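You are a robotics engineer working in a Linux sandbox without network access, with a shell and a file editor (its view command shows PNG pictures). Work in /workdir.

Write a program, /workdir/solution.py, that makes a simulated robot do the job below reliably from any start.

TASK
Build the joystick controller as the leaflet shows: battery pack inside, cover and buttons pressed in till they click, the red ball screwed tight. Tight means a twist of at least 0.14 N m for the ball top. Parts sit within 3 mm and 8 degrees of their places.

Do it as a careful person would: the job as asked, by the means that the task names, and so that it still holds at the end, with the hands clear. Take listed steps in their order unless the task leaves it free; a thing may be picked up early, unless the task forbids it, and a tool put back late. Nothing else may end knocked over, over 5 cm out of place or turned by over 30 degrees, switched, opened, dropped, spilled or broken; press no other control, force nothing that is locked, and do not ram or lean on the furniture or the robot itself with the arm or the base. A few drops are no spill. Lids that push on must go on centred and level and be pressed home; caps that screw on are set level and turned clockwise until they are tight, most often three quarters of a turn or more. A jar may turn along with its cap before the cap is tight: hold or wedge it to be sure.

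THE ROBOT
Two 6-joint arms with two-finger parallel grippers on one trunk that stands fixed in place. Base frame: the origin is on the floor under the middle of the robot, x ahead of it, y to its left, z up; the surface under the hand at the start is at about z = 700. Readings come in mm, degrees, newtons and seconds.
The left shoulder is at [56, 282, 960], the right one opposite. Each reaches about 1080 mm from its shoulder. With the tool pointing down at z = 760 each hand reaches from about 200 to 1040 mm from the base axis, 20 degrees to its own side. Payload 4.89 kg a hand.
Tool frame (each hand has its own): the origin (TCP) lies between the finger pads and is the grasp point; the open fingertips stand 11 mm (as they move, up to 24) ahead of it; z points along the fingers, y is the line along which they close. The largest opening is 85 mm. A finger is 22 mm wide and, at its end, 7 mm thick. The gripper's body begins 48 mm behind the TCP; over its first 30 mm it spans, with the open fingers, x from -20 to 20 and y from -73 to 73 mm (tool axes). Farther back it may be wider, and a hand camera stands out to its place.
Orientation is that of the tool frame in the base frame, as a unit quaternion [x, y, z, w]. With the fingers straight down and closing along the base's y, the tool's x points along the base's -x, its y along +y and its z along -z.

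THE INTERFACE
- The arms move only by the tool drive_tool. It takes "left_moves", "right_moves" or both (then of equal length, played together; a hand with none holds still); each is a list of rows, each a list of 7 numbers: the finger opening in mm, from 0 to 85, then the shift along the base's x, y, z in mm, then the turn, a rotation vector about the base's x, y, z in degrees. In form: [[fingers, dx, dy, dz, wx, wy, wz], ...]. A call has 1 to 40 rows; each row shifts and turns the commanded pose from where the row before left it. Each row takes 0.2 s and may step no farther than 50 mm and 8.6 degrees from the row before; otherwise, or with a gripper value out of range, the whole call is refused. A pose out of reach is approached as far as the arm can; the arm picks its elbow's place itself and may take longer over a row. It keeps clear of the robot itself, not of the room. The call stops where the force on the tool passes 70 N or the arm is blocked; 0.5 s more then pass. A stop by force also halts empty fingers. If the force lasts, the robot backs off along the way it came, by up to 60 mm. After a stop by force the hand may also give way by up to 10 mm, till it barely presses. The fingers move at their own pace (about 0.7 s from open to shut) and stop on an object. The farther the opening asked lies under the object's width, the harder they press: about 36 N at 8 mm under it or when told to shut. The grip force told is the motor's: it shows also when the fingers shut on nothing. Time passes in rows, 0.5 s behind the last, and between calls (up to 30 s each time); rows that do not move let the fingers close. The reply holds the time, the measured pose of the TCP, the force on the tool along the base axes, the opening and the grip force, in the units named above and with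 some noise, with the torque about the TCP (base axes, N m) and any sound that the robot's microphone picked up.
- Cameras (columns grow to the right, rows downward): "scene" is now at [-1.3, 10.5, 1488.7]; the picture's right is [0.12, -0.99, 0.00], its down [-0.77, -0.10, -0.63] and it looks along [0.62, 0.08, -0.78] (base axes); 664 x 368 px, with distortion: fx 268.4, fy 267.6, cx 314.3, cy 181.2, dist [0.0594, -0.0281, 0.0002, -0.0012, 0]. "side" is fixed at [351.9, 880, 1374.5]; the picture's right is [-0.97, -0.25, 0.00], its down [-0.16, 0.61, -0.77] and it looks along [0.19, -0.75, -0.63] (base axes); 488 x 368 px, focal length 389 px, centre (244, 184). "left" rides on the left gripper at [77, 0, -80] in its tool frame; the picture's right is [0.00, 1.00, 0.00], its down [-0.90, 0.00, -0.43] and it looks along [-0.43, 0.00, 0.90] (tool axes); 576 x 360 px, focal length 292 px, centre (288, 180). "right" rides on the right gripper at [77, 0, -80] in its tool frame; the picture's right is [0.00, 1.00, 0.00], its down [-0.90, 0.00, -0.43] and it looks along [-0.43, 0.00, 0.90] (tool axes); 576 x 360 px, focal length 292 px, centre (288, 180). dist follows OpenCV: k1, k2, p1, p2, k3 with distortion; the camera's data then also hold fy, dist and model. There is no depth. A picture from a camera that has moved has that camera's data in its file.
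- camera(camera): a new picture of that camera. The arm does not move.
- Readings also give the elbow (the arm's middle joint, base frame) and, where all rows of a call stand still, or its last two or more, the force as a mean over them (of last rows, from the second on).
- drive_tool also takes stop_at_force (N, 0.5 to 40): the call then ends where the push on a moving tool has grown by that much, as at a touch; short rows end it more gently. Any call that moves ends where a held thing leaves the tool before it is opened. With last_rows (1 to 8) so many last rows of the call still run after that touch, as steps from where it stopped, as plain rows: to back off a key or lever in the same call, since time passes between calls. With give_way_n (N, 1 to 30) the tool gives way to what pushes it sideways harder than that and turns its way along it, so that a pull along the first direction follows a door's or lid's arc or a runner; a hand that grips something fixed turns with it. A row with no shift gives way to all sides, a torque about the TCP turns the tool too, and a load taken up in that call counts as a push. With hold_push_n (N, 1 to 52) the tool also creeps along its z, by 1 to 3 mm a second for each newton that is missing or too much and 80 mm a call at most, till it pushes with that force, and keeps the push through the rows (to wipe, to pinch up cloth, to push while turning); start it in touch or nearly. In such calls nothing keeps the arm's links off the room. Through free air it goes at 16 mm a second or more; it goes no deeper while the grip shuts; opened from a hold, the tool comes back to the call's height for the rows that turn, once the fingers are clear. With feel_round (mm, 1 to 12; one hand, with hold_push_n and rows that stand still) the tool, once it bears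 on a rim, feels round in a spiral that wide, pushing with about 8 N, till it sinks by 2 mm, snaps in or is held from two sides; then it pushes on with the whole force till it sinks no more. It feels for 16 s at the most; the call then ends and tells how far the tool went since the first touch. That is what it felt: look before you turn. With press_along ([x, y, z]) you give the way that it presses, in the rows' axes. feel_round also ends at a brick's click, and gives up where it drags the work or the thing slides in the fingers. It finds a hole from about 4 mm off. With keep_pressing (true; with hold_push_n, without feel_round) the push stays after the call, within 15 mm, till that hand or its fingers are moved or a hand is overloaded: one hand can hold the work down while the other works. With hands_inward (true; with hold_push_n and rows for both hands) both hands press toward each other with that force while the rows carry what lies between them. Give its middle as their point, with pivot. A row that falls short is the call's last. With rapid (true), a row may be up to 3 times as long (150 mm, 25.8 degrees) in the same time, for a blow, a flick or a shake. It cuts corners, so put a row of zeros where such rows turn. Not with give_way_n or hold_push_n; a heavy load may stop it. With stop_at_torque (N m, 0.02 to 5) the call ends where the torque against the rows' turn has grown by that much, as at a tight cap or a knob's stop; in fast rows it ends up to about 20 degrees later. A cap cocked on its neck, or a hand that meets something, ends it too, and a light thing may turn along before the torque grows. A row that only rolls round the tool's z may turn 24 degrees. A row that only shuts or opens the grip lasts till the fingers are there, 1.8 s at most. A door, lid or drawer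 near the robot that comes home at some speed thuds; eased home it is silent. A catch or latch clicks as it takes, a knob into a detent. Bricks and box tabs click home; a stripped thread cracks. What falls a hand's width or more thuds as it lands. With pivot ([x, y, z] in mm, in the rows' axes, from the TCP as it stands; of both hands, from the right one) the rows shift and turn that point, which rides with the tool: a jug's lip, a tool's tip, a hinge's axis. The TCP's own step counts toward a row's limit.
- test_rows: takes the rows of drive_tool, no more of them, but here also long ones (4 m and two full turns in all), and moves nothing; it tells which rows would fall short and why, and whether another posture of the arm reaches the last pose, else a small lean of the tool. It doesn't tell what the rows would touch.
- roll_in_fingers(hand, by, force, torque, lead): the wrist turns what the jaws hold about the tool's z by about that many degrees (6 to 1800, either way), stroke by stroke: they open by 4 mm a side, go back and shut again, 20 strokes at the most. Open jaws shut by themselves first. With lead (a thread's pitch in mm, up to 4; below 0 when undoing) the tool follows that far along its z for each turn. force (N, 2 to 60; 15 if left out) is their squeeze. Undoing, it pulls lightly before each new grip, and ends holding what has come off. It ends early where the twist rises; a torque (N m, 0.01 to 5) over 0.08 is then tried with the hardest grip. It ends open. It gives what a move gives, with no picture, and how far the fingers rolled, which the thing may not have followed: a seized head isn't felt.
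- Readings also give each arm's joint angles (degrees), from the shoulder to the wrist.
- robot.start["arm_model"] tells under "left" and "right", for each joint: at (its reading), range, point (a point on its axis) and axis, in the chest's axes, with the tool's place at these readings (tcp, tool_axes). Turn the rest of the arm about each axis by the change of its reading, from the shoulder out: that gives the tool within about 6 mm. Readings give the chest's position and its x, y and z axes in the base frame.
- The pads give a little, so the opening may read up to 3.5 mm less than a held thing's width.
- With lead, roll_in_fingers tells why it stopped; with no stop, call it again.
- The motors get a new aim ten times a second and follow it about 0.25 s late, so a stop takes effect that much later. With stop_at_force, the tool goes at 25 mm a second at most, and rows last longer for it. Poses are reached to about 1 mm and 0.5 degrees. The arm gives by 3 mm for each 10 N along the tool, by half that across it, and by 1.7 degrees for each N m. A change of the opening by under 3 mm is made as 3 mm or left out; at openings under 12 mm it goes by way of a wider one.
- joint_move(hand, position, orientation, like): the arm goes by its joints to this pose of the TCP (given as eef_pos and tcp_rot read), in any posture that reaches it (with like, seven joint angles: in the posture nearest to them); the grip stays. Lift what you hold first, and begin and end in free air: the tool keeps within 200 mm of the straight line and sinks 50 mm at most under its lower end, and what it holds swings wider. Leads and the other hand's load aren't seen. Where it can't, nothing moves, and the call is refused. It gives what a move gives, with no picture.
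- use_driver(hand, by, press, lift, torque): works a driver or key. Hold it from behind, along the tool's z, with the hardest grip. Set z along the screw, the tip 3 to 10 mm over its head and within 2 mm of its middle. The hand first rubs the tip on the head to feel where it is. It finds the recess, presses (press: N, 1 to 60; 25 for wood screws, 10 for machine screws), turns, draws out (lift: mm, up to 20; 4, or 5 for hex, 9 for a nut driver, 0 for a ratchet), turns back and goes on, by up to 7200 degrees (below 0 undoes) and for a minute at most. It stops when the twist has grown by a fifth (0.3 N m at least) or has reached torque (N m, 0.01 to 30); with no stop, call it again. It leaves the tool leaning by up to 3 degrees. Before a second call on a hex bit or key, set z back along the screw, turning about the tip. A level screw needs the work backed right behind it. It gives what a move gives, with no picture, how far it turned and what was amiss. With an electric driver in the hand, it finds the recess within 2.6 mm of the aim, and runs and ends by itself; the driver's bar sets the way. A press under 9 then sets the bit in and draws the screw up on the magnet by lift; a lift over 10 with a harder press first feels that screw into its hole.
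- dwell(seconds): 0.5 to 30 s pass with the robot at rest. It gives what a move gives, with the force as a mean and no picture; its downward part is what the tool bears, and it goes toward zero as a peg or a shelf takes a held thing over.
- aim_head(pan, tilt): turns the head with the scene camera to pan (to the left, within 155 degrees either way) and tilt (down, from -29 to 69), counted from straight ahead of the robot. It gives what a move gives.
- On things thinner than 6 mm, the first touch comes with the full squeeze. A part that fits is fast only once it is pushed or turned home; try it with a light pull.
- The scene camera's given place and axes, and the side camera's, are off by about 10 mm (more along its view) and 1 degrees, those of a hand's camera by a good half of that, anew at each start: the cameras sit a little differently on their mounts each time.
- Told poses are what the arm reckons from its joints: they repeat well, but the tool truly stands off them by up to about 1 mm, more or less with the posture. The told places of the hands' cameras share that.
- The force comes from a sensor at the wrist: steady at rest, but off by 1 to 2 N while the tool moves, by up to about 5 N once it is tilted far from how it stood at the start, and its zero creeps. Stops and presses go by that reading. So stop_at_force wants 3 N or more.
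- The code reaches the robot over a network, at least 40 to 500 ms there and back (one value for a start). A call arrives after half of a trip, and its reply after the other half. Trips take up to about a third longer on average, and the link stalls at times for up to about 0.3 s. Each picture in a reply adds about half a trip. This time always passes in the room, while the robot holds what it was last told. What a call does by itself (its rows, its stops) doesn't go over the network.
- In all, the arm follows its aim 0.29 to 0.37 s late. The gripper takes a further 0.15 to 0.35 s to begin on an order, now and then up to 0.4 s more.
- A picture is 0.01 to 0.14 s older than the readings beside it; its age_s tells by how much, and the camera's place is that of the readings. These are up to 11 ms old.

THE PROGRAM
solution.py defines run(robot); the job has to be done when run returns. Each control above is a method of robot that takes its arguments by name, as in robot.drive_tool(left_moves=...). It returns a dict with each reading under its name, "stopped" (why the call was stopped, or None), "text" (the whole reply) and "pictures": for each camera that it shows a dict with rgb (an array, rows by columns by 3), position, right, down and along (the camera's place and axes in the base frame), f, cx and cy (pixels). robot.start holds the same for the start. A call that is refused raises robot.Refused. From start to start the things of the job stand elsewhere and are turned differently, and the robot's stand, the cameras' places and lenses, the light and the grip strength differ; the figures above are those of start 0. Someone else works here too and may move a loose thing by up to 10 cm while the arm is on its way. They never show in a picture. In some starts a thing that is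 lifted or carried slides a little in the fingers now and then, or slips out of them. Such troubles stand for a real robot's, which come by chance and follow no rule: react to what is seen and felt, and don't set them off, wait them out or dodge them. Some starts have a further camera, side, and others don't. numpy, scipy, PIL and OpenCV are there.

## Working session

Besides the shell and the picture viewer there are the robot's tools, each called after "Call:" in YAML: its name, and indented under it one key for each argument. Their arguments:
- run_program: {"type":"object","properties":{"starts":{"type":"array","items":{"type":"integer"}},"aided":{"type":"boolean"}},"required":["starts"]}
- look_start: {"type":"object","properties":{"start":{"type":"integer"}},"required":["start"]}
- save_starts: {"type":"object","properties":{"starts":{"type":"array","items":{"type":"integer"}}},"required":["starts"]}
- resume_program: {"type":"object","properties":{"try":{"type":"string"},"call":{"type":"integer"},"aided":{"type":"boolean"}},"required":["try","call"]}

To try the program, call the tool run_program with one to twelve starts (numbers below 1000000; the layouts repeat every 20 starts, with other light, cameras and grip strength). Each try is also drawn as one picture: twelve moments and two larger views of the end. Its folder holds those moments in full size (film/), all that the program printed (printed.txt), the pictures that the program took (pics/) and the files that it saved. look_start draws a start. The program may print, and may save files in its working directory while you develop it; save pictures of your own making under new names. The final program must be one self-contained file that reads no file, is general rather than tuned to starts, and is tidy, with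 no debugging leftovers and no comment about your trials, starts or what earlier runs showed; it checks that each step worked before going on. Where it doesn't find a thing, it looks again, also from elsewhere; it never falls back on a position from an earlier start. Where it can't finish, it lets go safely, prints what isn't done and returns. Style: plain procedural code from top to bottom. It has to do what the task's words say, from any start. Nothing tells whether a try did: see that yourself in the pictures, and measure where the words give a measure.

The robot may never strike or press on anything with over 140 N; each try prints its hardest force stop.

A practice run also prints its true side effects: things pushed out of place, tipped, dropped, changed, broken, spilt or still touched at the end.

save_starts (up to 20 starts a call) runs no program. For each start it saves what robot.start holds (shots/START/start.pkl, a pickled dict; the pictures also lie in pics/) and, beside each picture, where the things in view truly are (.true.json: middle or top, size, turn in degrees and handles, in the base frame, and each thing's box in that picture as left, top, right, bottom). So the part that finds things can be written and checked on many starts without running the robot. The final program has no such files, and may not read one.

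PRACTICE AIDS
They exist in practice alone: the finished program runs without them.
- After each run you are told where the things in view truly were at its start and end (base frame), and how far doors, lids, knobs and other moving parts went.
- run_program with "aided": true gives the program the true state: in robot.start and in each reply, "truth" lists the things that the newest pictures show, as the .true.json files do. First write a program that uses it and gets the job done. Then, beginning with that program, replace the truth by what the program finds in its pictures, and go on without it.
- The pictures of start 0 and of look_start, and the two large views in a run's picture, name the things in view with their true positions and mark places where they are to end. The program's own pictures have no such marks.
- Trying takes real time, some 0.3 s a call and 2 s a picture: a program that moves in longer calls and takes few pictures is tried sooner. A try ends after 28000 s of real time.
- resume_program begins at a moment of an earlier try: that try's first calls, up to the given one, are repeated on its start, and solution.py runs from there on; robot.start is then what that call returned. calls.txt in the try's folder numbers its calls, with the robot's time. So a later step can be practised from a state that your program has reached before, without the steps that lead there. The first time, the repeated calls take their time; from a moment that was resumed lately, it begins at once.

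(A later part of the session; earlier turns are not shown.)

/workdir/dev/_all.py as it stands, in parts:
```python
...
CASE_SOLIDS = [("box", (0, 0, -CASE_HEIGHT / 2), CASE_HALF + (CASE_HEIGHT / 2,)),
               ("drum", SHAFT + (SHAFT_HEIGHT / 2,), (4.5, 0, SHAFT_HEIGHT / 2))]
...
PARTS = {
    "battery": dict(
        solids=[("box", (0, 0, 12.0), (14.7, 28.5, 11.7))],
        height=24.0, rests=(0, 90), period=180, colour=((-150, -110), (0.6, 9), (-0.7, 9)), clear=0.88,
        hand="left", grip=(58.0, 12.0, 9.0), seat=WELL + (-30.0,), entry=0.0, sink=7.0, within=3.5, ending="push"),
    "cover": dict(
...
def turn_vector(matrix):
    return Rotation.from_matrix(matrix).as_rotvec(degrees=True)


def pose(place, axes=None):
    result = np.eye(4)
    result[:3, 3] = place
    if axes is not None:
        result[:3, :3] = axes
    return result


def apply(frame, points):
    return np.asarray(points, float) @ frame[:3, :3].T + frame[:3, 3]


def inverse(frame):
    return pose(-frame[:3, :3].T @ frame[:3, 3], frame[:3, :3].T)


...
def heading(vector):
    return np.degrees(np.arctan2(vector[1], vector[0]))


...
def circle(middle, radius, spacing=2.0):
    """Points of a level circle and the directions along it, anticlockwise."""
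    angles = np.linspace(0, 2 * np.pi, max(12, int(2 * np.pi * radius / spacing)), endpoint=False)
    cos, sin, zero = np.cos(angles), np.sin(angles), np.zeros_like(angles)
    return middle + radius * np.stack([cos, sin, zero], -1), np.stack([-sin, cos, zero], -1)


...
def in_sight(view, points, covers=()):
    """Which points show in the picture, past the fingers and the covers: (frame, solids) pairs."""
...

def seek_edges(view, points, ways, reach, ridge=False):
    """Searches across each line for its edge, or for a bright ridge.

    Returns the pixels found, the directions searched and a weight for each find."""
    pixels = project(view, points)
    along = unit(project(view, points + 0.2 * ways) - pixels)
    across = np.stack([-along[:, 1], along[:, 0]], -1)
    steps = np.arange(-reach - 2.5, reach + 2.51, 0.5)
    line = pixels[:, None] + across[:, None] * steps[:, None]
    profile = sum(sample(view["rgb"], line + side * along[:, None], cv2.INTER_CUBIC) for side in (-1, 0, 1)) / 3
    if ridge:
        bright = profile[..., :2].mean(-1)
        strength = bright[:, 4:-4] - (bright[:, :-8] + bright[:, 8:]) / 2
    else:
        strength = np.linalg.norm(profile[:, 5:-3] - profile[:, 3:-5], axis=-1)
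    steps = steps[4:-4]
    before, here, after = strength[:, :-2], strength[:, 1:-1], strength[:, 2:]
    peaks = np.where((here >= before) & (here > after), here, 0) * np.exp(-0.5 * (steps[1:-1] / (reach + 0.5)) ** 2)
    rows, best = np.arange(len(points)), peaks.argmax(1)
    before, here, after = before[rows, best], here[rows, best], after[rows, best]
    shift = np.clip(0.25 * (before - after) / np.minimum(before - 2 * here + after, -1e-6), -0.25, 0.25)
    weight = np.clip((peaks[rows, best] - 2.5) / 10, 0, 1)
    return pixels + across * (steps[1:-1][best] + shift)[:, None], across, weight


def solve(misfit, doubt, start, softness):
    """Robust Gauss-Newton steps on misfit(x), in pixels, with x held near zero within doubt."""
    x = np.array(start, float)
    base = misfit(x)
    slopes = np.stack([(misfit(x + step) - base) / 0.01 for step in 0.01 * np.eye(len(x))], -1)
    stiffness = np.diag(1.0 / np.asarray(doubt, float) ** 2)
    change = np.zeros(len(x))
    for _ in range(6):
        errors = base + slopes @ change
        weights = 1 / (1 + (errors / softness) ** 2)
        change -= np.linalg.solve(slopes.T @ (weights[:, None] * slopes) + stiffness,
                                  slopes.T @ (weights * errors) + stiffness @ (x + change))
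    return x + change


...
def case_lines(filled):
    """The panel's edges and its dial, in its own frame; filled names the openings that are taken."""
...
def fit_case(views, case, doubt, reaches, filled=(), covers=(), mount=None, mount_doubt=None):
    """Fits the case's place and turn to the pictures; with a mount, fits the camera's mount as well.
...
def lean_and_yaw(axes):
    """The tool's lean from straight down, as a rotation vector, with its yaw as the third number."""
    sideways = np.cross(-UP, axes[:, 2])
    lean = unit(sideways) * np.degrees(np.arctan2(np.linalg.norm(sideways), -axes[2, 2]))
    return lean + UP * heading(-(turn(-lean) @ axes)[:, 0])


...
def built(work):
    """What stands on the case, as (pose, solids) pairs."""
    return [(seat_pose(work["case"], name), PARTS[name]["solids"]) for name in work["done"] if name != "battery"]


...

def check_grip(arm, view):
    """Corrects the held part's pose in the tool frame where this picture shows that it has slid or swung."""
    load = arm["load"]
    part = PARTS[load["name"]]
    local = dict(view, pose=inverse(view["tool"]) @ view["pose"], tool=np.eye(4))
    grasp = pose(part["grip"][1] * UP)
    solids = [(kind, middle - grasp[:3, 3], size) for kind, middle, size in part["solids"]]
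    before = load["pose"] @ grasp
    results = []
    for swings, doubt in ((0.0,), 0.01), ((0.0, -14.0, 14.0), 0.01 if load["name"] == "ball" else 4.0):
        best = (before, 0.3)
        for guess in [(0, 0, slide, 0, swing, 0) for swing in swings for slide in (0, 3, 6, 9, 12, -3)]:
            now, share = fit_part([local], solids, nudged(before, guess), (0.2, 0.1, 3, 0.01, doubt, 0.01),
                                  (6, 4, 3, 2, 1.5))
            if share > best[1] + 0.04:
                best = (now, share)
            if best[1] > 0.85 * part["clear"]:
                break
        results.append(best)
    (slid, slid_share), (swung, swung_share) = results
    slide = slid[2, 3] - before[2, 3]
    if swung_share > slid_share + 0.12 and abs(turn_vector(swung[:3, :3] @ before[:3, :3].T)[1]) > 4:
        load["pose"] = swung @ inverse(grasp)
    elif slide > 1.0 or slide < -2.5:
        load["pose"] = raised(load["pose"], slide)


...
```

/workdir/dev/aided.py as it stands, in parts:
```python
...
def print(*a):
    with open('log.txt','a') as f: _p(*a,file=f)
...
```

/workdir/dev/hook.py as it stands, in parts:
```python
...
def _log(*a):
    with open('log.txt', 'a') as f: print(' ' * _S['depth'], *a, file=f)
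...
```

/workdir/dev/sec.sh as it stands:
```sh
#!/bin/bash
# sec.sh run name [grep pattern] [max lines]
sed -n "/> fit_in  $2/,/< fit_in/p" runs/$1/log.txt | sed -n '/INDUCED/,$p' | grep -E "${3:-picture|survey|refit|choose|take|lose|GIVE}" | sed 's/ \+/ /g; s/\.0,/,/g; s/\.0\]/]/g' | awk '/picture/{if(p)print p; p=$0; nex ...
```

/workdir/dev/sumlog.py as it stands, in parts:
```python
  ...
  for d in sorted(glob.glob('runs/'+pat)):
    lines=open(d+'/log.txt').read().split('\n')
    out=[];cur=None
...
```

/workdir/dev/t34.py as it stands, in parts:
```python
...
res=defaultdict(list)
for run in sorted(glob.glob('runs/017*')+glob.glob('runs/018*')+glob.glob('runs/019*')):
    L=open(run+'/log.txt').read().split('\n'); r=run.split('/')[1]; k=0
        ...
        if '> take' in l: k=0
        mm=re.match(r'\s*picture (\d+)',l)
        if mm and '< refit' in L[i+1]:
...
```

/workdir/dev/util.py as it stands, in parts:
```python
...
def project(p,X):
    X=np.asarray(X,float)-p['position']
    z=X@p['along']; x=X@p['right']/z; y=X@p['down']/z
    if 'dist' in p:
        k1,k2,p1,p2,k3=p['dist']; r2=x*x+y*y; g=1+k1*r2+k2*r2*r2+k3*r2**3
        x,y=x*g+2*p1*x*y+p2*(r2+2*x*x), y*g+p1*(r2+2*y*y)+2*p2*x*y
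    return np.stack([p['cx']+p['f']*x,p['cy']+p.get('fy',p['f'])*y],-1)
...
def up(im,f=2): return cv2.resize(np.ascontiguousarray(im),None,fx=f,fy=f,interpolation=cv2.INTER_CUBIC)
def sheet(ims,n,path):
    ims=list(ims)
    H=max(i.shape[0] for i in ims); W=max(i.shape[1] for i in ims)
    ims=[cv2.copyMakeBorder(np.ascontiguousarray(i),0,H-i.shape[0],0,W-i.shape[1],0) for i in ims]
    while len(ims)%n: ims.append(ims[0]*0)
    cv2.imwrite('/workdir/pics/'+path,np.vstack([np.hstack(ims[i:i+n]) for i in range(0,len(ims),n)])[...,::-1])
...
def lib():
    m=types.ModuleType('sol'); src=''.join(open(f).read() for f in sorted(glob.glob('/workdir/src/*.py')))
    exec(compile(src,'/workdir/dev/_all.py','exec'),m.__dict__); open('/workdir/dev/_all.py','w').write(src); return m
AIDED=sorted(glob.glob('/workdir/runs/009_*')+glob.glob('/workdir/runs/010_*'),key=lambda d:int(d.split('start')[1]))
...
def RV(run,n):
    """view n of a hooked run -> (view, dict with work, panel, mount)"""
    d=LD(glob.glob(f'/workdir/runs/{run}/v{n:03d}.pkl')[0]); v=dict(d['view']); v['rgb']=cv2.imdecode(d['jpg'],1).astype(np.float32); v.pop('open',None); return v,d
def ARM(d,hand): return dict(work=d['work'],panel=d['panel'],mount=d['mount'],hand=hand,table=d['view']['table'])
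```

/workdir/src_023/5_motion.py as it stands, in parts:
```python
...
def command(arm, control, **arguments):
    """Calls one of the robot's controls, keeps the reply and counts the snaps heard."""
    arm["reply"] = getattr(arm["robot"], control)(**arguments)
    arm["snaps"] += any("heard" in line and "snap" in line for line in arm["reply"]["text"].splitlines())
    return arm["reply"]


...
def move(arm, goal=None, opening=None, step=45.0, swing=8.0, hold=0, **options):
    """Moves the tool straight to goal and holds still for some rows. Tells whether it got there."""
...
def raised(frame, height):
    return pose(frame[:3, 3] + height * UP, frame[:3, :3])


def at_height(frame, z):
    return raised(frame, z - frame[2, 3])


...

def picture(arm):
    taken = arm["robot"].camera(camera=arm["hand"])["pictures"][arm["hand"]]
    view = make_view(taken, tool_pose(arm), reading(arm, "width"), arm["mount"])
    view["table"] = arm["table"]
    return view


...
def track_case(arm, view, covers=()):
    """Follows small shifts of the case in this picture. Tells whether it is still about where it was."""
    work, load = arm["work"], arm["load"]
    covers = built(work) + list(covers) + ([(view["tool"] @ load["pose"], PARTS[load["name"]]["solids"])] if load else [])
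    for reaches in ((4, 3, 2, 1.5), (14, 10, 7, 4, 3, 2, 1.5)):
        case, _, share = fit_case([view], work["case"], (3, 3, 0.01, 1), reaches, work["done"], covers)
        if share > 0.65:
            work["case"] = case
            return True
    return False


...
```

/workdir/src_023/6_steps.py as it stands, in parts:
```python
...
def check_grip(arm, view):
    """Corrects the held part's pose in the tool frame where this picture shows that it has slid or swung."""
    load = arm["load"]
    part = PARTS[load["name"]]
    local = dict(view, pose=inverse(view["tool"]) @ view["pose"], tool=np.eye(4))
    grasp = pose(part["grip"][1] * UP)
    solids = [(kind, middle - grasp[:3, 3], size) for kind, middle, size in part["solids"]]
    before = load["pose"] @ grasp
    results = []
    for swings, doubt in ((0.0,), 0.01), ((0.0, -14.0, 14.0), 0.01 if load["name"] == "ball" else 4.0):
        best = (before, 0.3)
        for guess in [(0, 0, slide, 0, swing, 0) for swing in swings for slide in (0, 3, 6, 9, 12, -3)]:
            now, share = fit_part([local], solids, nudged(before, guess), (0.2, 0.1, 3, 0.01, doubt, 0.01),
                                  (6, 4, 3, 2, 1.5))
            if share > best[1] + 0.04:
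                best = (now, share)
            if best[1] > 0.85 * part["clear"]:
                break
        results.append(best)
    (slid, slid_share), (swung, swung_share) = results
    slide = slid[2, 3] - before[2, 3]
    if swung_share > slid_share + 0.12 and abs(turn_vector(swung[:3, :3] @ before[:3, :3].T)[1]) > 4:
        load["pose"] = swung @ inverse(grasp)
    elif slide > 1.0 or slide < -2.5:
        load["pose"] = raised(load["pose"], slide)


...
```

View /workdir/pics/c.png

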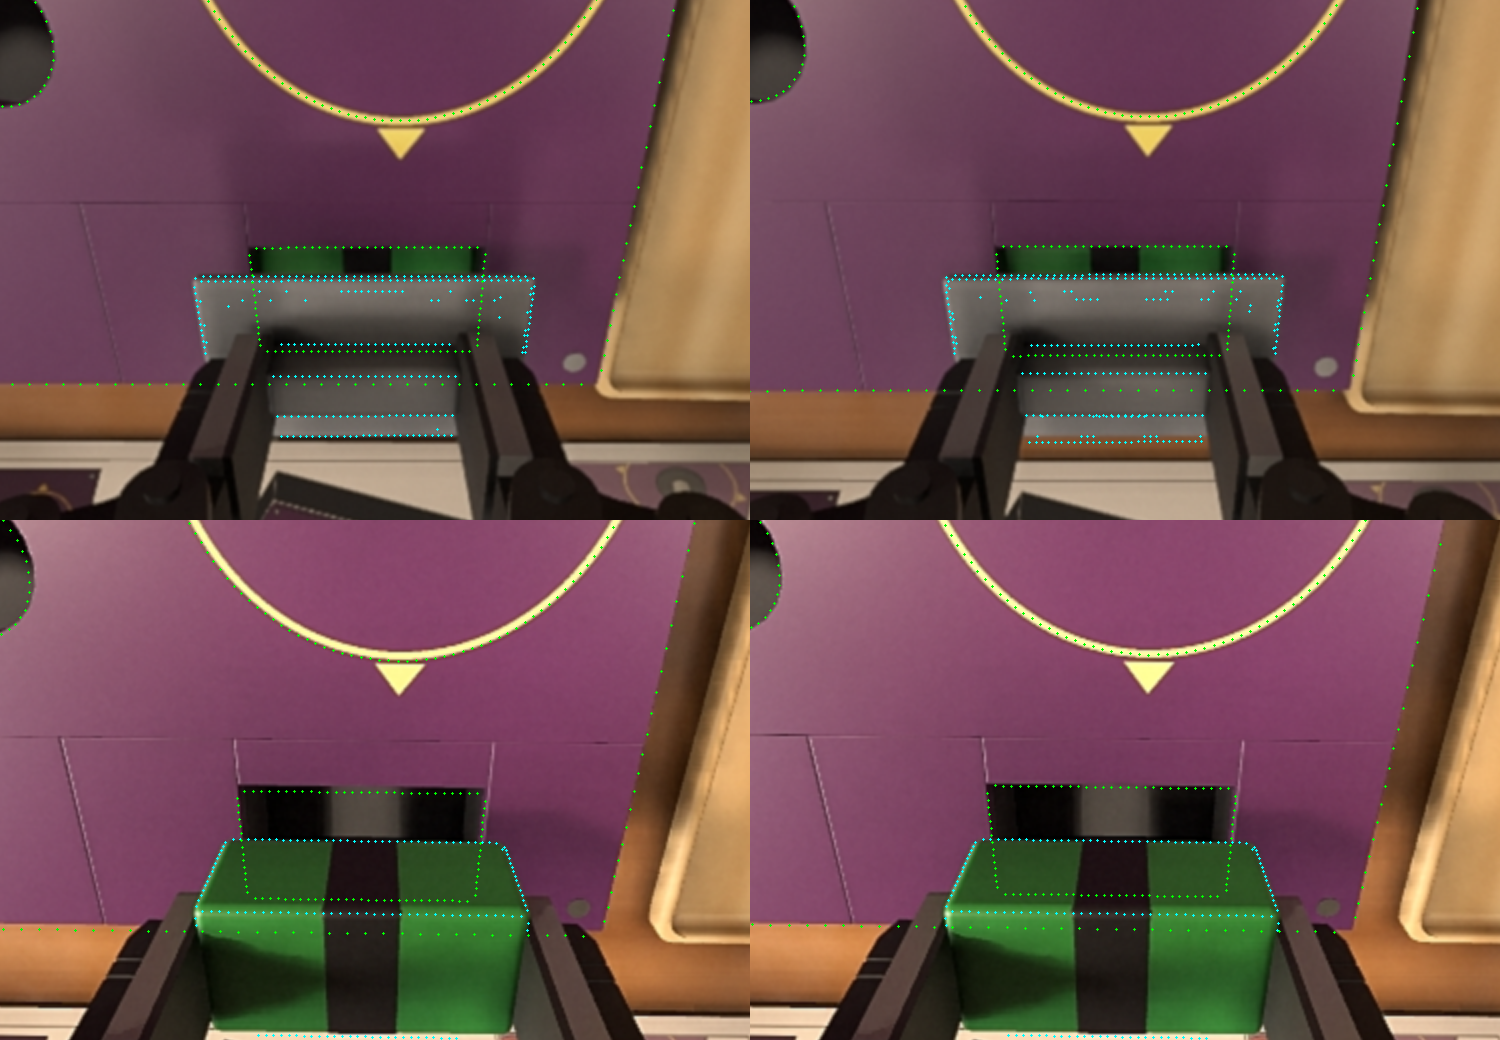

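```bash
cd /workdir && cat > dev/t35.py <<'E'
import sys,re; sys.path.insert(0,'/workdir/dev')
from util import *
import inspect
from collections import defaultdict
m=lib()
src=open('dev/_all.py').read()
a=src.index('def check_grip'); b=src.index('    slide = slid[2, 3]')
exec(src[a:b].replace('def check_grip','def probe')+'    return slid[2,3]-before[2,3], slid_share, turn_vector(swung[:3, :3] @ before[:3, :3].T)[1], swung_share\n',m.__dict__)
G=defaultdict(list); T=[]
def ridge(kind):
    a=src.index('def seek_edges'); b=src.index('def solve'); s=src[a:b]
    if kind==1:
        s=s.replace('steps = np.arange(-reach - 2.5, reach + 2.51, 0.5)','steps = np.arange(-reach - 4, reach + 4.01, 0.5)').replace('bright[:, 4:-4] - (bright[:, :-8] + bright[:, 8:]) / 2','(bright[:, 5:-9] + bright[:, 7:-7] + bright[:, 9:-5]) / 3 - (bright[:, :-14] + bright[:, 14:]) / 2').replace('profile[:, 5:-3] - profile[:, 3:-5]','profile[:, 8:-6] - profile[:, 6:-8]').replace('steps[4:-4]','steps[7:-7]')
    exec(s,m.__dict__)
for run in sorted(glob.glob('runs/018*')+glob.glob('runs/023*')):
    L=open(run+'/log.txt').read().split('\n'); r=run.split('/')[1]; seen=set()
    for i,l in enumerate(L):
        mm=re.match(r'\s*picture (\d+)',l)
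        if mm and any('check_grip' in x for x in L[i+1:i+2]):
            v,d=RV(r,int(mm.group(1)))
            if not d.get('load') : continue
            name=d['load']['name']
            if name in seen: continue
            seen.add(name)
            arm=dict(ARM(d,m.PARTS[name]['hand']),load=d['load'])
            ridge(0); G[name].append(m.probe(arm,v)+(r[4:]+':'+mm.group(1),))
            row=[]
            for k in (0,1):
                ridge(k)
                cov=m.built(d['work'])+[(v['tool']@d['load']['pose'],m.PARTS[name]['solids'])]
                c,_,s=m.fit_case([v],d['work']['case'],(3,3,.01,1),(4,3,2,1.5),d['work']['done'],cov); row+=[s,c]
            T.append((row[0],row[2],np.linalg.norm((row[1]-row[3])[:2,3]),name,r[4:]))
for n,a in G.items():
    w=max(a,key=lambda x:(x[3]-x[1])*(abs(x[2])>3))
    print(n,len(a),'slide',np.round([min(x[0] for x in a),max(x[0] for x in a)],1),'share min %.2f'%min(x[1] for x in a),'worst swing',np.round(w[:4],2),w[4])
print('old',np.round(sorted(t[0] for t in T)[:10],2)); print('new',np.round(sorted(t[1] for t in T)[:10],2),[t[3:] for t in sorted(T,key=lambda t:t[1])[:4]]); print('diff',np.round(sorted(t[2] for t in T)[-6:],2))
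E
python3 dev/t35.py
```

```text
battery 12 slide [0.3 1. ] share min 0.71 worst swing [0.85 0.74 3.68 0.94] start37:15
cover 12 slide [-0.5 -0. ] share min 0.53 worst swing [-0.3   0.57 -4.25  0.73] start30:19
white 12 slide [-0.5 -0.1] share min 0.66 worst swing [-0.45  0.69 -1.18  0.78] start21:27
pink 12 slide [-0.6  0.6] share min 0.62 worst swing [-0.08  0.62 -1.15  0.72] start21:31
red 12 slide [-0.5  0.1] share min 0.60 worst swing [-0.44  0.66 -1.22  0.73] start21:35
yellow 12 slide [-0.5  0.2] share min 0.66 worst swing [-0.44  0.73 -1.08  0.78] start21:39
green 12 slide [-0.6 -0.1] share min 0.61 worst swing [-0.36  0.64 -1.12  0.72] start21:43
blue 12 slide [-0.4  0. ] share min 0.63 worst swing [-0.09  0.64 -1.07  0.68] start21:47
orange 12 slide [-0.5  0. ] share min 0.66 worst swing [-0.54  0.67 -1.12  0.74] start21:51
teal 12 slide [-1.7 -0.1] share min 0.60 worst swing [-0.55  0.62 -1.12  0.71] start21:55
sleeve 12 slide [-0.7  0.1] share min 0.76 worst swing [-0.2   0.97 -0.64  0.99] start21:61
washer 12 slide [-0.6 -0.2] share min 0.55 worst swing [-0.4   0.89 -0.63  0.89] start21:66
ball 12 slide [-0.9 -0.1] share min 0.69 worst swing [-0.34  0.82 -0.    0.82] start21:71
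old [0.52 0.76 0.77 0.84 0.85 0.86 0.86 0.86 0.87 0.87]
new [0.55 0.76 0.77 0.83 0.83 0.83 0.83 0.84 0.85 0.86] [('battery', 'start31'), ('pink', 'start37'), ('green', 'start37'), ('washer', 'start27')]
diff [0.06 0.07 0.07 0.1  0.12 0.25]
```

```bash
cd /workdir && python3 - <<'E'
import sys; sys.path.insert(0,'dev')
from util import *
m=lib(); ims=[]
for run,n in (('023_start31',15),('023_start31',17)):
    v,d=RV(run,n); L=d['load']
    cov=[(v['tool']@L['pose'],m.PARTS[L['name']]['solids'])]
    c,_,s=m.fit_case([v],d['work']['case'],(3,3,.01,1),(4,3,2,1.5),[],cov); print(c[:3,3],m.heading(c[:3,0]),s, v['tool'][:3,3], m.lean_and_yaw(v['tool'][:3,:3]))
    c2,_,s2=m.fit_case([v],d['work']['case'],(3,3,3,1),(4,3,2,1.5),[],cov); print('  free z',c2[:3,3],s2)
    im=up(np.clip(v['rgb'],0,255).astype(np.uint8),2)
    for (p,w),r in m.case_lines([]):
        P=m.apply(c,p); k=m.in_sight(v,P,cov+[(c,m.CASE_SOLIDS[1:])]); f,ac,wt=m.seek_edges(v,P[k],w[k]@c[:3,:3].T,1.5,r); e=((m.project(v,P[k])-f)*ac).sum(1)
        for a,ok,ww in zip(m.project(v,P[k])*2,np.abs(e)<.8,wt): cv2.circle(im,(int(a[0]),int(a[1])),2,(0,255,0) if ok and ww>.1 else (255,0,0) if ww>.1 else (0,0,255),-1)
    ims.append(im[:560])
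sheet(ims,1,'c.png')
E
grep -B4 'picture 15 ' runs/023_start31/log.txt | sed 's/ \+/ /g; s/array//g' | cut -c1-200
```

```text
[638.58  50.19 753.6 ] 0.20840427750300208 0.5241935483870968 [707.1 120.8 803.7] [-0.   -0.11 -0.11]
  free z [638.96  49.74 752.47] 0.9516129032258065
[639.76  49.73 753.6 ] 0.15476357840187735 0.8008130081300813 [708.5 121.  803.9] [ 0.   -0.11  0.  ]
  free z [639.99  49.54 752.98] 0.9475806451612904
 . drive l (48.0, ([ 0. , 0. , 57.7, 0. , 0. , 0. ])) at [640.2, 325.6, 803.2] F [0.3, -0.3, -1.0] w 58.1 t 65.5
 < take = True
 > lead_in 
 . drive l (48.0, ([ 67.9, -205.4, 0.6, 0. , -0.1, 0.1])) at [707.1, 120.8, 803.7] F [0.3, 0.2, -1.4] w 58.1 t 68.4
 picture 15 
```

View /workdir/pics/c.png

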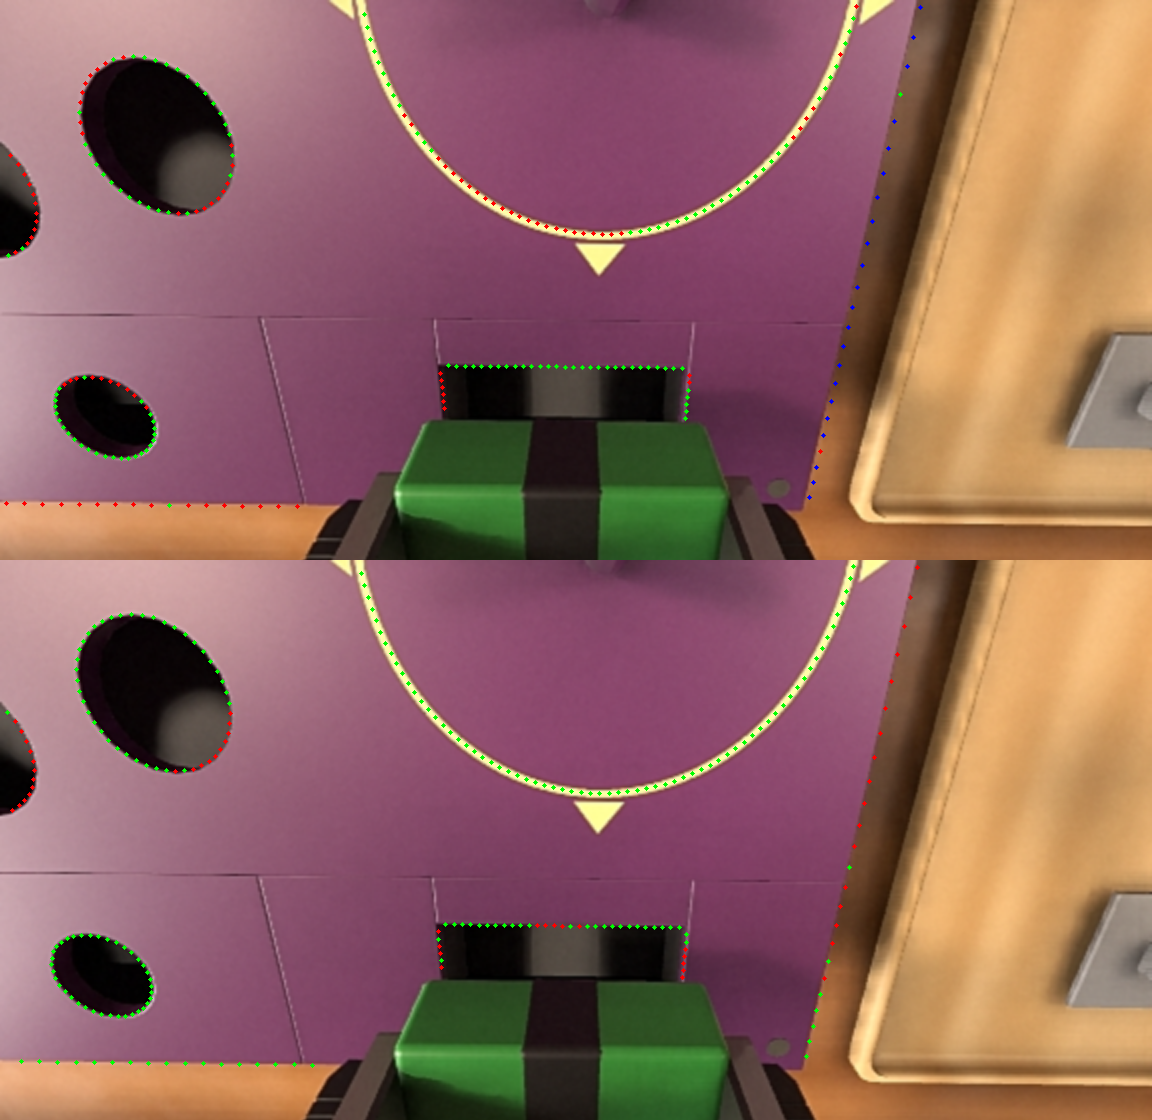

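```bash
cd /workdir && python3 - <<'E'
import sys; sys.path.insert(0,'dev')
from util import *
m=lib()
for run in ('023_start31','023_start30','023_start37','023_start21'):
    fs=[f for f in sorted(glob.glob(f'runs/{run}/pics/*.json')) if 'scene' not in f and 'side' not in f and 'true' not in f and not f.split('/')[-1].startswith('000')]
    E={'left':[],'right':[]}
    for n,f in enumerate(fs,1):
        p=json.load(open(f)); v,d=RV(run,n); cam=m.pose(p['position'],np.array([p['right'],p['down'],p['along']]).T)
        E['left' if 'left' in f else 'right'].append(np.r_[(m.inverse(v['tool'])@cam)[:3,3],n,p.get('age_s',0)])
    for h,a in E.items():
        a=np.array(a); e=np.linalg.norm(a[:,:3]-np.median(a[:,:3],0),axis=1); k=np.argsort(-e)[:3]
        print(run,h,len(a),'median',np.median(e).round(2),'worst',e[k].round(2),a[k,3], 'pic15',e[a[:,3]==15].round(2))
E
```

```text
023_start31 left 31 median 0.33 worst [1.83 1.72 1.33] [63. 10. 61.] pic15 [1.32]
023_start31 right 38 median 0.3 worst [1.3  0.95 0.63] [ 5.  2. 39.] pic15 []
023_start30 left 31 median 0.31 worst [1.64 1.33 1.33] [64. 66. 65.] pic15 [0.26]
023_start30 right 41 median 0.3 worst [0.9  0.84 0.64] [2. 5. 4.] pic15 []
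023_start37 left 29 median 0.29 worst [1.41 1.3  1.28] [61. 10. 60.] pic15 [0.55]
023_start37 right 38 median 0.24 worst [0.95 0.95 0.7 ] [ 5.  2. 48.] pic15 []
023_start21 left 31 median 0.3 worst [1.78 1.36 1.3 ] [64. 65. 10.] pic15 [0.19]
023_start21 right 41 median 0.25 worst [1.52 0.83 0.69] [5. 4. 2.] pic15 []
```

```bash
cd /workdir && python3 - <<'E'
def edit(p,*pairs):
    s=open(p).read()
    for a,b in pairs:
        assert s.count(a)==1,(s.count(a),a)
        s=s.replace(a,b)
    open(p,'w').write(s)
edit('src/5_motion.py',('''def picture(arm):
''','''def picture(arm):
    """A view from the hand's camera, once the arm has come to rest."""
    command(arm, "dwell", seconds=0.5)
'''),('''work["case"], (3, 3, 0.01, 1), reaches, work["done"], covers)
        if share > 0.65:
            work["case"] = case
''','''work["case"], (3, 3, 0.5, 1), reaches, work["done"], covers)
        if share > 0.65:
            work["case"] = at_height(case, arm["panel"])
'''))
edit('src/6_steps.py',('.T)[1]) > 4:','.T)[1]) > 7:'))
E
cat > dev/plan4.py <<'E'

ONLY = list(PARTS)
PLAN = {}
SLIDES = {}
_fit_in4 = fit_in
def fit_in(arm, name):
    if name == 'battery':
        x, y = arm['work']['case'][:2, 3]
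        if x < 615: SLIDES.update(dict.fromkeys(PARTS, 4.0))
        elif x < 665: PLAN.update(cover=(0.3, 63, 90), white=(0.05, 0, 0), red=(0.6, 0, 0), green=(0.15, 30, 0), blue=(0.8, 0, 0), teal=(0.3, 0, 0), washer=(0.05, 0, 0))
        else: PLAN.update(battery=(0.7, 0, 0), pink=(0.0, 0, 0), yellow=(0.05, 50, 0), orange=(0.55, 0, 0), sleeve=(0.6, 0, 0), ball=(0.0, 0, 0))
    _fit_in4(arm, name)
_lift = lift
def lift(arm):
    d = SLIDES.pop(arm['load']['name'], 0)
    if d:
        _log('INDUCED slide %.1f' % d); w = arm['opening']
        move(arm, opening=arm['load']['width'] + 5, hold=1); move(arm, raised(arm['aim'], d), hold=1); move(arm, opening=w, hold=2)
    return _lift(arm)
E
dev/build.sh dev/hook.py dev/plan4.py dev/trouble.py
```

```text
1557 solution.py
```

Call:
run_program:
  starts: [5,9,4]
  aided: true

```text
start 5: the program ran to its end; ended at 949 s after 489 calls; force stops 0; side effects: none; picture: runs/024_start5/film.png
truly, at the start (base frame, mm): battery pack middle [590.0, 275.0, 717.0], turned -90.0 degrees; lever sleeve middle [485.0, 315.0, 721.0], turned -90.0 degrees; dust washer middle [485.0, 235.0, 714.0], turned -90.0 degrees; red arcade button middle [541.0, -235.0, 721.0], turned -180.0 degrees; yellow arcade button middle [677.0, -315.0, 721.0], turned -180.0 degrees; green arcade button middle [609.0, -235.0, 721.0], turned 180.0 degrees; blue arcade button middle [609.0, -315.0, 721.0], turned 180.0 degrees; orange arcade button middle [541.0, -315.0, 721.0], turned -180.0 degrees; teal arcade button middle [473.0, -235.0, 721.0], turned -180.0 degrees; small white arcade button middle [473.0, -315.0, 721.0], turned 180.0 degrees; small pink arcade button middle [677.0, -235.0, 721.0], turned 180.0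 degrees; battery cover middle [670.0, 275.0, 714.0], turned -90.0 degrees; ball top middle [537.0, 275.0, 721.0], turned -180.0 degrees; lever parts tray middle [575.0, 275.0, 708.0], turned -90.0 degrees; button tray middle [575.0, -275.0, 706.0], turned -90.0 degrees; joystick controller case middle [590.0, 0.0, 748.0], turned -90.0 degrees
truly, at the end (base frame, mm): battery pack middle [658.0, 72.0, 735.0], turned -90.0 degrees; lever sleeve middle [564.0, 79.0, 769.0], turned -90.0 degrees; dust washer middle [565.0, 79.0, 754.0], turned -81.0 degrees; red arcade button middle [591.0, -11.0, 747.0], turned -177.0 degrees; yellow arcade button middle [602.0, -55.0, 747.0], turned -179.0 degrees; green arcade button middle [592.0, -99.0, 747.0], turned -180.0 degrees; blue arcade button middle [537.0, -11.0, 747.0], turned 179.0 degrees; orange arcade button middle [548.0, -55.0, 747.0], turned 180.0 degrees; teal arcade button middle [538.0, -99.0, 747.0], turned -180.0 degrees; small white arcade button middle [658.0, -44.0, 747.0], turned 93.0 degrees; small pink arcade button middle [658.0, -94.0, 747.0], turned -179.0 degrees; battery cover middle [657.0, 71.0, 758.0], turned -90.0 degrees; ball top middle [564.0, 79.0, 802.0], turned 121.0 degrees; lever parts tray middle [575.0, 275.0, 708.0], turned -90.0 degrees; button tray middle [575.0, -275.0, 706.0], turned -90.0 degrees; game chip middle [760.0, 510.0, 703.0], turned 90.0 degrees
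The controller is built.
cpu 20 s, pictures 70

start 9: the program ran to its end; ended at 1806 s after 1115 calls; force stops 0; side effects: none; picture: runs/024_start9/film.png
truly, at the start (base frame, mm): battery pack middle [643.0, 294.0, 717.0], turned -90.0 degrees; lever sleeve middle [538.0, 334.0, 721.0], turned -90.0 degrees; dust washer middle [538.0, 254.0, 714.0], turned -90.0 degrees; red arcade button middle [591.0, -235.0, 721.0], turned -180.0 degrees; yellow arcade button middle [727.0, -315.0, 721.0], turned -180.0 degrees; green arcade button middle [659.0, -235.0, 721.0], turned 180.0 degrees; blue arcade button middle [659.0, -315.0, 721.0], turned 180.0 degrees; orange arcade button middle [591.0, -315.0, 721.0], turned -180.0 degrees; teal arcade button middle [523.0, -235.0, 721.0], turned -180.0 degrees; small white arcade button middle [523.0, -315.0, 721.0], turned 180.0 degrees; small pink arcade button middle [727.0, -235.0, 721.0], turned 180.0 degrees; battery cover middle [723.0, 294.0, 714.0], turned -90.0 degrees; ball top middle [590.0, 294.0, 721.0], turned 180.0 degrees; button tray middle [625.0, -275.0, 706.0], turned -90.0 degrees; lever parts tray middle [628.0, 294.0, 708.0], turned -90.0 degrees; joystick controller case middle [640.0, 0.0, 748.0], turned -90.0 degrees
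truly, at the end (base frame, mm): battery pack middle [706.0, 69.0, 735.0], turned -90.0 degrees; lever sleeve middle [614.0, 77.0, 769.0], turned -99.0 degrees; dust washer middle [614.0, 77.0, 754.0], turned -96.0 degrees; red arcade button middle [641.0, -13.0, 747.0], turned 149.0 degrees; yellow arcade button middle [651.0, -57.0, 747.0], turned 179.0 degrees; green arcade button middle [641.0, -101.0, 747.0], turned -172.0 degrees; blue arcade button middle [587.0, -13.0, 747.0], turned -171.0 degrees; orange arcade button middle [597.0, -57.0, 747.0], turned -180.0 degrees; teal arcade button middle [587.0, -101.0, 747.0], turned 89.0 degrees; small white arcade button middle [707.0, -46.0, 747.0], turned 171.0 degrees; small pink arcade button middle [707.0, -96.0, 747.0], turned -179.0 degrees; battery cover middle [707.0, 69.0, 758.0], turned 90.0 degrees; ball top middle [614.0, 77.0, 802.0], turned 122.0 degrees; lever parts tray middle [629.0, 296.0, 708.0], turned -91.0 degrees; button tray middle [625.0, -275.0, 706.0], turned -90.0 degrees; game chip middle [810.0, 510.0, 703.0], turned 90.0 degrees
The controller is built.
cpu 69 s, pictures 215

start 4: the program ran to its end; ended at 1805 s after 1072 calls; force stops 0; side effects: none; picture: runs/024_start4/film.png
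truly, at the start (base frame, mm): battery pack middle [690.0, 325.0, 717.0], turned -90.0 degrees; lever sleeve middle [585.0, 365.0, 721.0], turned -90.0 degrees; dust washer middle [585.0, 285.0, 714.0], turned -90.0 degrees; red arcade button middle [642.0, -232.0, 721.0], turned -177.0 degrees; yellow arcade button middle [782.0, -304.0, 721.0], turned -177.0 degrees; green arcade button middle [710.0, -228.0, 721.0], turned -177.0 degrees; blue arcade button middle [714.0, -308.0, 721.0], turned -177.0 degrees; orange arcade button middle [646.0, -312.0, 721.0], turned -177.0 degrees; teal arcade button middle [574.0, -236.0, 721.0], turned -177.0 degrees; small white arcade button middle [578.0, -316.0, 721.0], turned -177.0 degrees; small pink arcade button middle [778.0, -225.0, 721.0], turned -177.0 degrees; battery cover middle [770.0, 325.0, 714.0], turned -90.0 degrees; ball top middle [637.0, 325.0, 721.0], turned -180.0 degrees; joystick controller case middle [690.0, 50.0, 748.0], turned -90.0 degrees; lever parts tray middle [675.0, 325.0, 708.0], turned -90.0 degrees; button tray middle [678.0, -270.0, 706.0], turned -87.0 degrees
truly, at the end (base frame, mm): battery pack middle [729.0, 219.0, 723.0], turned -129.0 degrees; lever sleeve middle [664.0, 128.0, 769.0], turned -90.0 degrees; dust washer middle [664.0, 128.0, 754.0], turned -90.0 degrees; red arcade button middle [692.0, 38.0, 747.0], turned -176.0 degrees; yellow arcade button middle [702.0, -6.0, 747.0], turned 63.0 degrees; green arcade button middle [692.0, -50.0, 747.0], turned -175.0 degrees; blue arcade button middle [638.0, 38.0, 747.0], turned -175.0 degrees; orange arcade button middle [648.0, -6.0, 747.0], turned 44.0 degrees; teal arcade button middle [638.0, -50.0, 747.0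], turned -174.0 degrees; small white arcade button middle [758.0, 5.0, 747.0], turned -175.0 degrees; small pink arcade button middle [758.0, -45.0, 747.0], turned -170.0 degrees; battery cover middle [757.0, 120.0, 758.0], turned -89.0 degrees; ball top middle [664.0, 128.0, 802.0], turned 124.0 degrees; lever parts tray middle [675.0, 325.0, 708.0], turned -90.0 degrees; button tray middle [678.0, -270.0, 706.0], turned -87.0 degrees
GIVEUP the battery is not to be found
The controller is built.
cpu 65 s, pictures 233
```

```bash
cd /workdir; python3 dev/sumlog.py '024*' | cut -c1-1300; grep CHANGED runs/024_start5/log.txt | sed 's/ \+/ /g' | cut -c1-120; dev/sec.sh 024_start4 battery 'picture|survey|refit|take|lose|GIVE|fish' 16 150
```

```text
runs/024_start4 | battery: 4p T [drop 0.70 lean 0] LOSE Lfail 1p s=None 12p lying-0. TURN_OVER Tfail 10p Tfail 1p lying-0. FISH_OUT 2p Tfail 10p lying-0. TURN_OVER Tfail 10p FISH_OUT 24p lying-0. TURN_OVER 1p Tfail 21p lying-0. TURN_OVER Tfail 23p Tfail 23p | pink: 3p T [drop 0.00 lean 0] LOSE Lfail 3p T 1p L H | yellow: 3p T [drop 0.05 lean 50] THUD LOSE Lfail 1p lying0.12 TURN_OVER 2p T PUT_DOWN 1p lying0.12 TURN_OVER 2p T PUT_DOWN 3p T 1p L H | orange: 3p T [drop 0.55 lean 0] LOSE Lfail 2p lying0.12 TURN_OVER 2p T PUT_DOWN 1p lying0.12 TURN_OVER 2p T PUT_DOWN 3p T 1p L H | sleeve: 3p T [drop 0.60 lean 0] THUD LOSE Lfail 4p T 1p L 1p s=1.23 | ball: 3p T [drop 0.00 lean 0] THUD LOSE Lfail 3p T 1p L S 1p s=-0.71
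    sits Non [] [] [] [] [] [] [] [] [] 1.2 0.2 -0.7 | feel []
runs/024_start5 | battery: 4p [slide 4.0] T 1p SLID L H | cover: 3p [slide 4.0] T 1p SLID L H | white: 3p Tfail 4p [slide 4.0] T 1p SLID L H | pink: 3p [slide 4.0] T 1p SLID L H | red: 3p [slide 4.0] T 1p SLID L H | yellow: 3p [slide 4.0] T 1p SLID L H | green: 3p [slide 4.0] T 1p SLID L H | blue: 3p [slide 4.0] T 1p SLID L H | orange: 3p [slide 4.0] T 1p SLID L H | teal: 3p [slide 4.0] T 1p SLID L H | sleeve: 3p [slide 4.0] T 1p SLID L 1p s=0.24 | washer: 3p [slide 4.0] T 1p SLID L 1p s=1.44 | ball: 3p [slide 4.0] T 1p SLID L S 1p s=-0.95
    sits [] [] [] [] [] [] [] [] [] [] 0.2 1.4 -0.9 | feel []
runs/024_start9 | battery: 4p T 1p SLID L H | cover: 3p T [drop 0.30 lean 63] LOSE Lfail 3p Tfail 2p Tfail 1p FISH_OUT 1p PUT_DOWN 3p T 1p L H | white: 4p T [drop 0.05 lean 0] LOSE Lfail 3p lying0.12 TURN_OVER 1p Tfail 1p lying0.12 TURN_OVER 2p T PUT_DOWN 1p lying0.12 TURN_OVER 1p Tfail 1p lying0.12 TURN_OVER 1p Tfail 1p lying0.12 TURN_OVER 2p T PUT_DOWN 3p T 1p L H | red: 3p T [drop 0.60 lean 0] LOSE Lfail 1p s=None 4p T 1p L H | green: 3p T [drop 0.15 lean 30] LOSE Lfail 2p lying-1. TURN_OVER 2p T PUT_DOWN 12p Tfail 5p lying-1. TURN_OVER 2p T PUT_DOWN 1p lying0.12 TURN_OVER 2p T PUT_DOWN 3p T 1p L H | blue: 3p T [drop 0.80 lean 0] LOSE Lfail 1p s=None 4p T 1p L H | teal: 3p T [drop 0.30 lean 0] LOSE Lfail 2p lying-1. TURN_OVER 2p T PUT_DOWN 12p Tfail 11p lying-1. TURN_OVER 2p T PUT_DOWN 1p lying0.12 TURN_OVER 2p T PUT_DOWN 3p T 1p f L H | washer: 3p T [drop 0.05 lean 0] THUD LOSE Lfail 3p Tfail 2p Tfail 2p Tfail 2p Tfail 14p Tfail 24p T 1p SLID f L 1p s=0.18
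    sits [] [] [] [] Non [] [] Non [] [] -0.4 0.1 -0.6 | feel ['teal', 'washer']
 < check_grip battery P[-0.5 0. 28.9] z[-0. 0. -1.] y0.0 CHANGED P[-0.5 0. 33.6] z[-0. 0. -1.] y0.0
 < check_grip cover P[ 0.2 0. 29.6] z[ 0. 0. -1.] y0.0 CHANGED P[ 0.2 0. 33.4] z[ 0. 0. -1.] y0.0
 < check_grip white P[-0.4 0. 37.7] z[-0. -0. -1.] y0.0 CHANGED P[-0.4 0. 41.3] z[-0. -0. -1.] y0.0
 < check_grip pink P[ 0.3 0. 37.2] z[ 0.01 0. -1. ] y0.0 CHANGED P[ 0.3 0. 41. ] z[ 0.01 0. -1. ] y0.0
 < check_grip red P[-0.1 0. 37.6] z[-0. -0. -1.] y0.0 CHANGED P[-0.1 0. 40.7] z[-0. -0. -1.] y0.0
 < check_grip yellow P[ 0.8 0. 37.5] z[-0. -0. -1.] y0.0 CHANGED P[ 0.8 0. 41.6] z[-0. -0. -1.] y0.0
 < check_grip green P[-0.3 0. 37.9] z[-0. -0. -1.] y0.0 CHANGED P[-0.3 0. 41.4] z[-0. -0. -1.] y0.0
 < check_grip blue P[-0.1 0. 38. ] z[-0. -0. -1.] y0.0 CHANGED P[-0.1 0. 41.1] z[-0. -0. -1.] y0.0
 < check_grip orange P[-0.7 -0. 37.6] z[ 0. 0. -1.] y0.0 CHANGED P[-0.7 0. 40.5] z[ 0. 0. -1.] y0.0
 < check_grip teal P[ 0.4 0. 37.7] z[ 0. -0. -1.] y0.0 CHANGED P[ 0.4 0. 41.2] z[ 0. -0. -1.] y0.0
 < check_grip sleeve P[-0.8 -0. 37.5] z[ 0. 0. -1.] y0.0 CHANGED P[-0.8 0. 41.4] z[ 0. 0. -1.] y0.0
 < check_grip washer P[-1.2 -0. 16.1] z[ 0.01 0. -1. ] y-180.0 CHANGED P[-1.2 0. 20. ] z[ 0.01 0. -1. ] y-180.0
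 < check_grip ball P[ 0.4 -0. 26.9] z[ 0. 0. -1.] y0.0 CHANGED P[ 0.4 0. 30.4] z[ 0. 0. -1.] y0.0
 > lose P[747.4 145.3 775.1] z[ 0. -0. 1.] y0.6
 picture 15 [([729, 219, 723], -127, 12)]
 picture 16 [([729, 219, 723], -127, 12)]  (0.76, P[730.4 219.9 704.9] z[ 0. -0. 1.] y-217.2)
 picture 17 [([729, 219, 723], -127, 12)]  (0.70, P[739.2 208.8 721.1] z[-0.81 0.59 -0. ] y-215.8)
 picture 18 [([729, 219, 723], -127, 12)]  (0.92, P[734.6 220.2 698.1] z[-0. 0. 1.] y-218.0)
 picture 19 [([729, 219, 723], -127, 12)]  (0.72, P[739.3 208.8 721. ] z[-0.81 0.58 -0. ] y-215.7)
 picture 20 [([729, 219, 723], -127, 12)]  (0.74, P[740.2 225.5 694.1] z[-0. 0. 1.] y-220.0)
 picture 21 [([729, 219, 723], -127, 12)]  (0.62, P[729.9 215.1 702.2] z[-0. 0. 1.] y-218.1)
 picture 22 [([729, 219, 723], -127, 12)]  (0.00, None)
 picture 23 [([729, 219, 723], -127, 12)]  (0.90, P[729.4 215.7 706.1] z[0. 0. 1.] y-216.9)
 picture 24 [([729, 219, 723], -127, 12)]  (0.72, P[739.5 208.9 720.3] z[-0.81 0.59 -0. ] y-216.2)
 picture 25 [([729, 219, 723], -127, 12)]  (0.58, P[730.8 214.8 704.6] z[ 0. -0. 1.] y-221.5)
 picture 26 [([729, 219, 723], -127, 12)]  (0.73, P[739.5 208.8 720.9] z[-0.81 0.59 -0. ] y-216.0)
 picture 27 [([729, 219, 723], -127, 12)]  (0.00, None)
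 > take battery P[739.5 208.8 720.9] z[-0.81 0.59 -0. ] y-216.0 view26 R[ 0. -0. -36.] 72.00
 < take = False
```

```bash
cd /workdir
dev/sec.sh 024_start9 white 'picture|refit|take|stop_at' 44 150 | tail -22; echo; dev/sec.sh 024_start9 washer 'picture|refit|take|drive l .30' 22 150; grep -m1 -B1 -A1 CHANGED runs/024_start9/log.txt | cut -c1-140
```

```text
 > take white P[422.7 -15.6 716.5] z[-0.01 0.99 0.12] y-269.4 view43 R[-20. -0. -89.] 43.00
 . drive r (43, array([ 0., 0., -25., 0., 0., 0.])) {'stop_at_force': 5} at [423.7, 9.4, 767.2] F [-1, -0.7, 0.9] w 42.8 t 368.3
 picture 44 [([425, -1, 713], -179, 82)]  (P[422.9 -15.5 715.9] z[-0. 0.99 0.12] y-269.8, 0.51)
 < take = False
 picture 45 [([425, -1, 713], -179, 82)]
 > take white P[422.6 -15.6 717. ] z[-0. 0.99 0.12] y-269.8 view45 R[-20. -0. -90.] 43.00
 . drive r (43, array([ 0., 0., -25., 0., 0., 0.])) {'stop_at_force': 5} at [423.1, 9.1, 767.4] F [-0.5, -0.8, 0.9] w 42.8 t 384.3
 picture 46 [([425, -1, 713], -179, 82)]  (P[423. -15.5 715.9] z[-0. 0.99 0.12] y-269.8, 0.53)
 . drive r (43, array([ 0.3, 0.1, -33.1, 0. , 0. , 0. ])) {'stop_at_force': 5} at [423.2, 8.9, 733.7] F [-0.4, -0.6, 0.7] w 42.8 t 388.9
 picture 47 [([425, -1, 713], -179, 82)]  (P[424.6 -15.7 710.9] z[-0.02 0.99 0.12] y-268.9, 0.65)
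 < take = True
 . drive r (18, array([ 0., 0., -28., 0., 0., 0.])) {'stop_at_force': 3} at [425.1, -23, 729.3] F [2.7, -1, -2.3] w 27.6 t 403.4
 picture 48 [([426, -3, 716], 177, 0)]
 > take white P[424.9 -2.3 703.7] z[-0. -0. 1.] y0.0 view48 R[0. 0. 0.] 42.00
 . drive r (42, array([ 0., 0., -25., 0., 0., 0.])) {'stop_at_force': 5} at [424.1, -2.9, 766.4] F [0, -0.2, 0.1] w 41.6 t 420.5
 picture 49 [([426, -3, 716], 177, 0)]  (P[425.9 -2.5 699.8] z[-0. -0. 1.] y0, 0.81)
 . drive r (42, array([ 1. , -0.2, -29.1, 0. , 0. , 0. ])) {'stop_at_force': 5} at [425.3, -2.7, 737.6] F [0, 0.1, 0] w 41.6 t 424.6
 picture 50 [([426, -3, 716], 177, 0)]  (P[426.2 -2.5 699.8] z[-0. -0. 1.] y-0, 0.65)
 < take = True
 picture 51 [([708, -47, 791], 174, 0)]
 . drive r (18, array([ 0., 0., -12., 0., 0., 0.])) {'stop_at_force': 4} at [706.3, -43.4, 781.5] F [0.3, -0.2, 0.1] w 27.6 t 441.7
 . drive r (0, array([ 0., 0., -25., 0., 0., 0.])) {'stop_at_force': 4} at [706.2, -44.4, 788.2] F [0, -0.1, 0.7] w 0.0 t 449.1

 . drive l (30, array([0., 0., 0., 0., 0., 0.])) at [571.2, 178.1, 825.8] F [-0.5, 0.4, 0.1] w 29.6 t 1303.8
 picture 162 [([551, 232, 712], -97, 18)]
 picture 163 [([551, 232, 712], -97, 18)]
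 > take washer P[553.1 231.8 704.7] z[-0. -0. 1.] y0.0 view163 R[ 0. -0. -90.] 54.00
 picture 164 [([551, 232, 712], -97, 18)]  (P[552.1 232.1 706.4] z[ 0.05 -0.1 0.99] y-0.1, 0.61)
 < take = False
 picture 165 [([551, 232, 712], -97, 18)]
 > take washer P[553.2 231.9 704.6] z[-0. -0. 1.] y0.0 view165 R[0. 0. 0.] 54.00
 picture 166 [([551, 232, 712], -97, 18)]  (P[551.6 232.5 711. ] z[ 0.09 -0.26 0.96] y-0.7, 0.84)
 < take = False
 picture 167 [([551, 232, 712], -97, 18)]
 > take washer P[553.2 231.8 704.6] z[-0. -0. 1.] y0.0 view167 R[ 0. 0. 31.] 54.00
 picture 168 [([551, 232, 712], -97, 18)]  (P[551.4 232.5 711.2] z[ 0.08 -0.26 0.96] y-0.6, 0.85)
 < take = False
 picture 169 [([551, 232, 712], -97, 18)]
 > take washer P[553.2 231.5 704.6] z[-0. -0. 1.] y0.0 view169 R[ 0. -0. -30.] 54.00
 picture 170 [([551, 232, 712], -97, 18)]  (P[552.2 231.9 708.6] z[ 0.03 -0.17 0.98] y-0.2, 0.69)
 < take = False
 picture 171 [([551, 232, 712], -97, 18)]
 picture 172 [([551, 232, 712], -97, 18)]
 picture 173 [([551, 232, 712], -97, 18)]
 picture 174 [([551, 232, 712], -97, 18)]
   picture 15 [([709.0, 71.0, 787.0], -90.0, 0)]
   < check_grip battery P[ 1.8  0.  28. ] z[-0. -0. -1.] y0.0 CHANGED P[ 1.8  0.  29.1] z[-0. -0. -1.] y0.0
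     case P[640.3  -0.3 753.2] z[0. 0. 1.] y0.2 share 0.96
```

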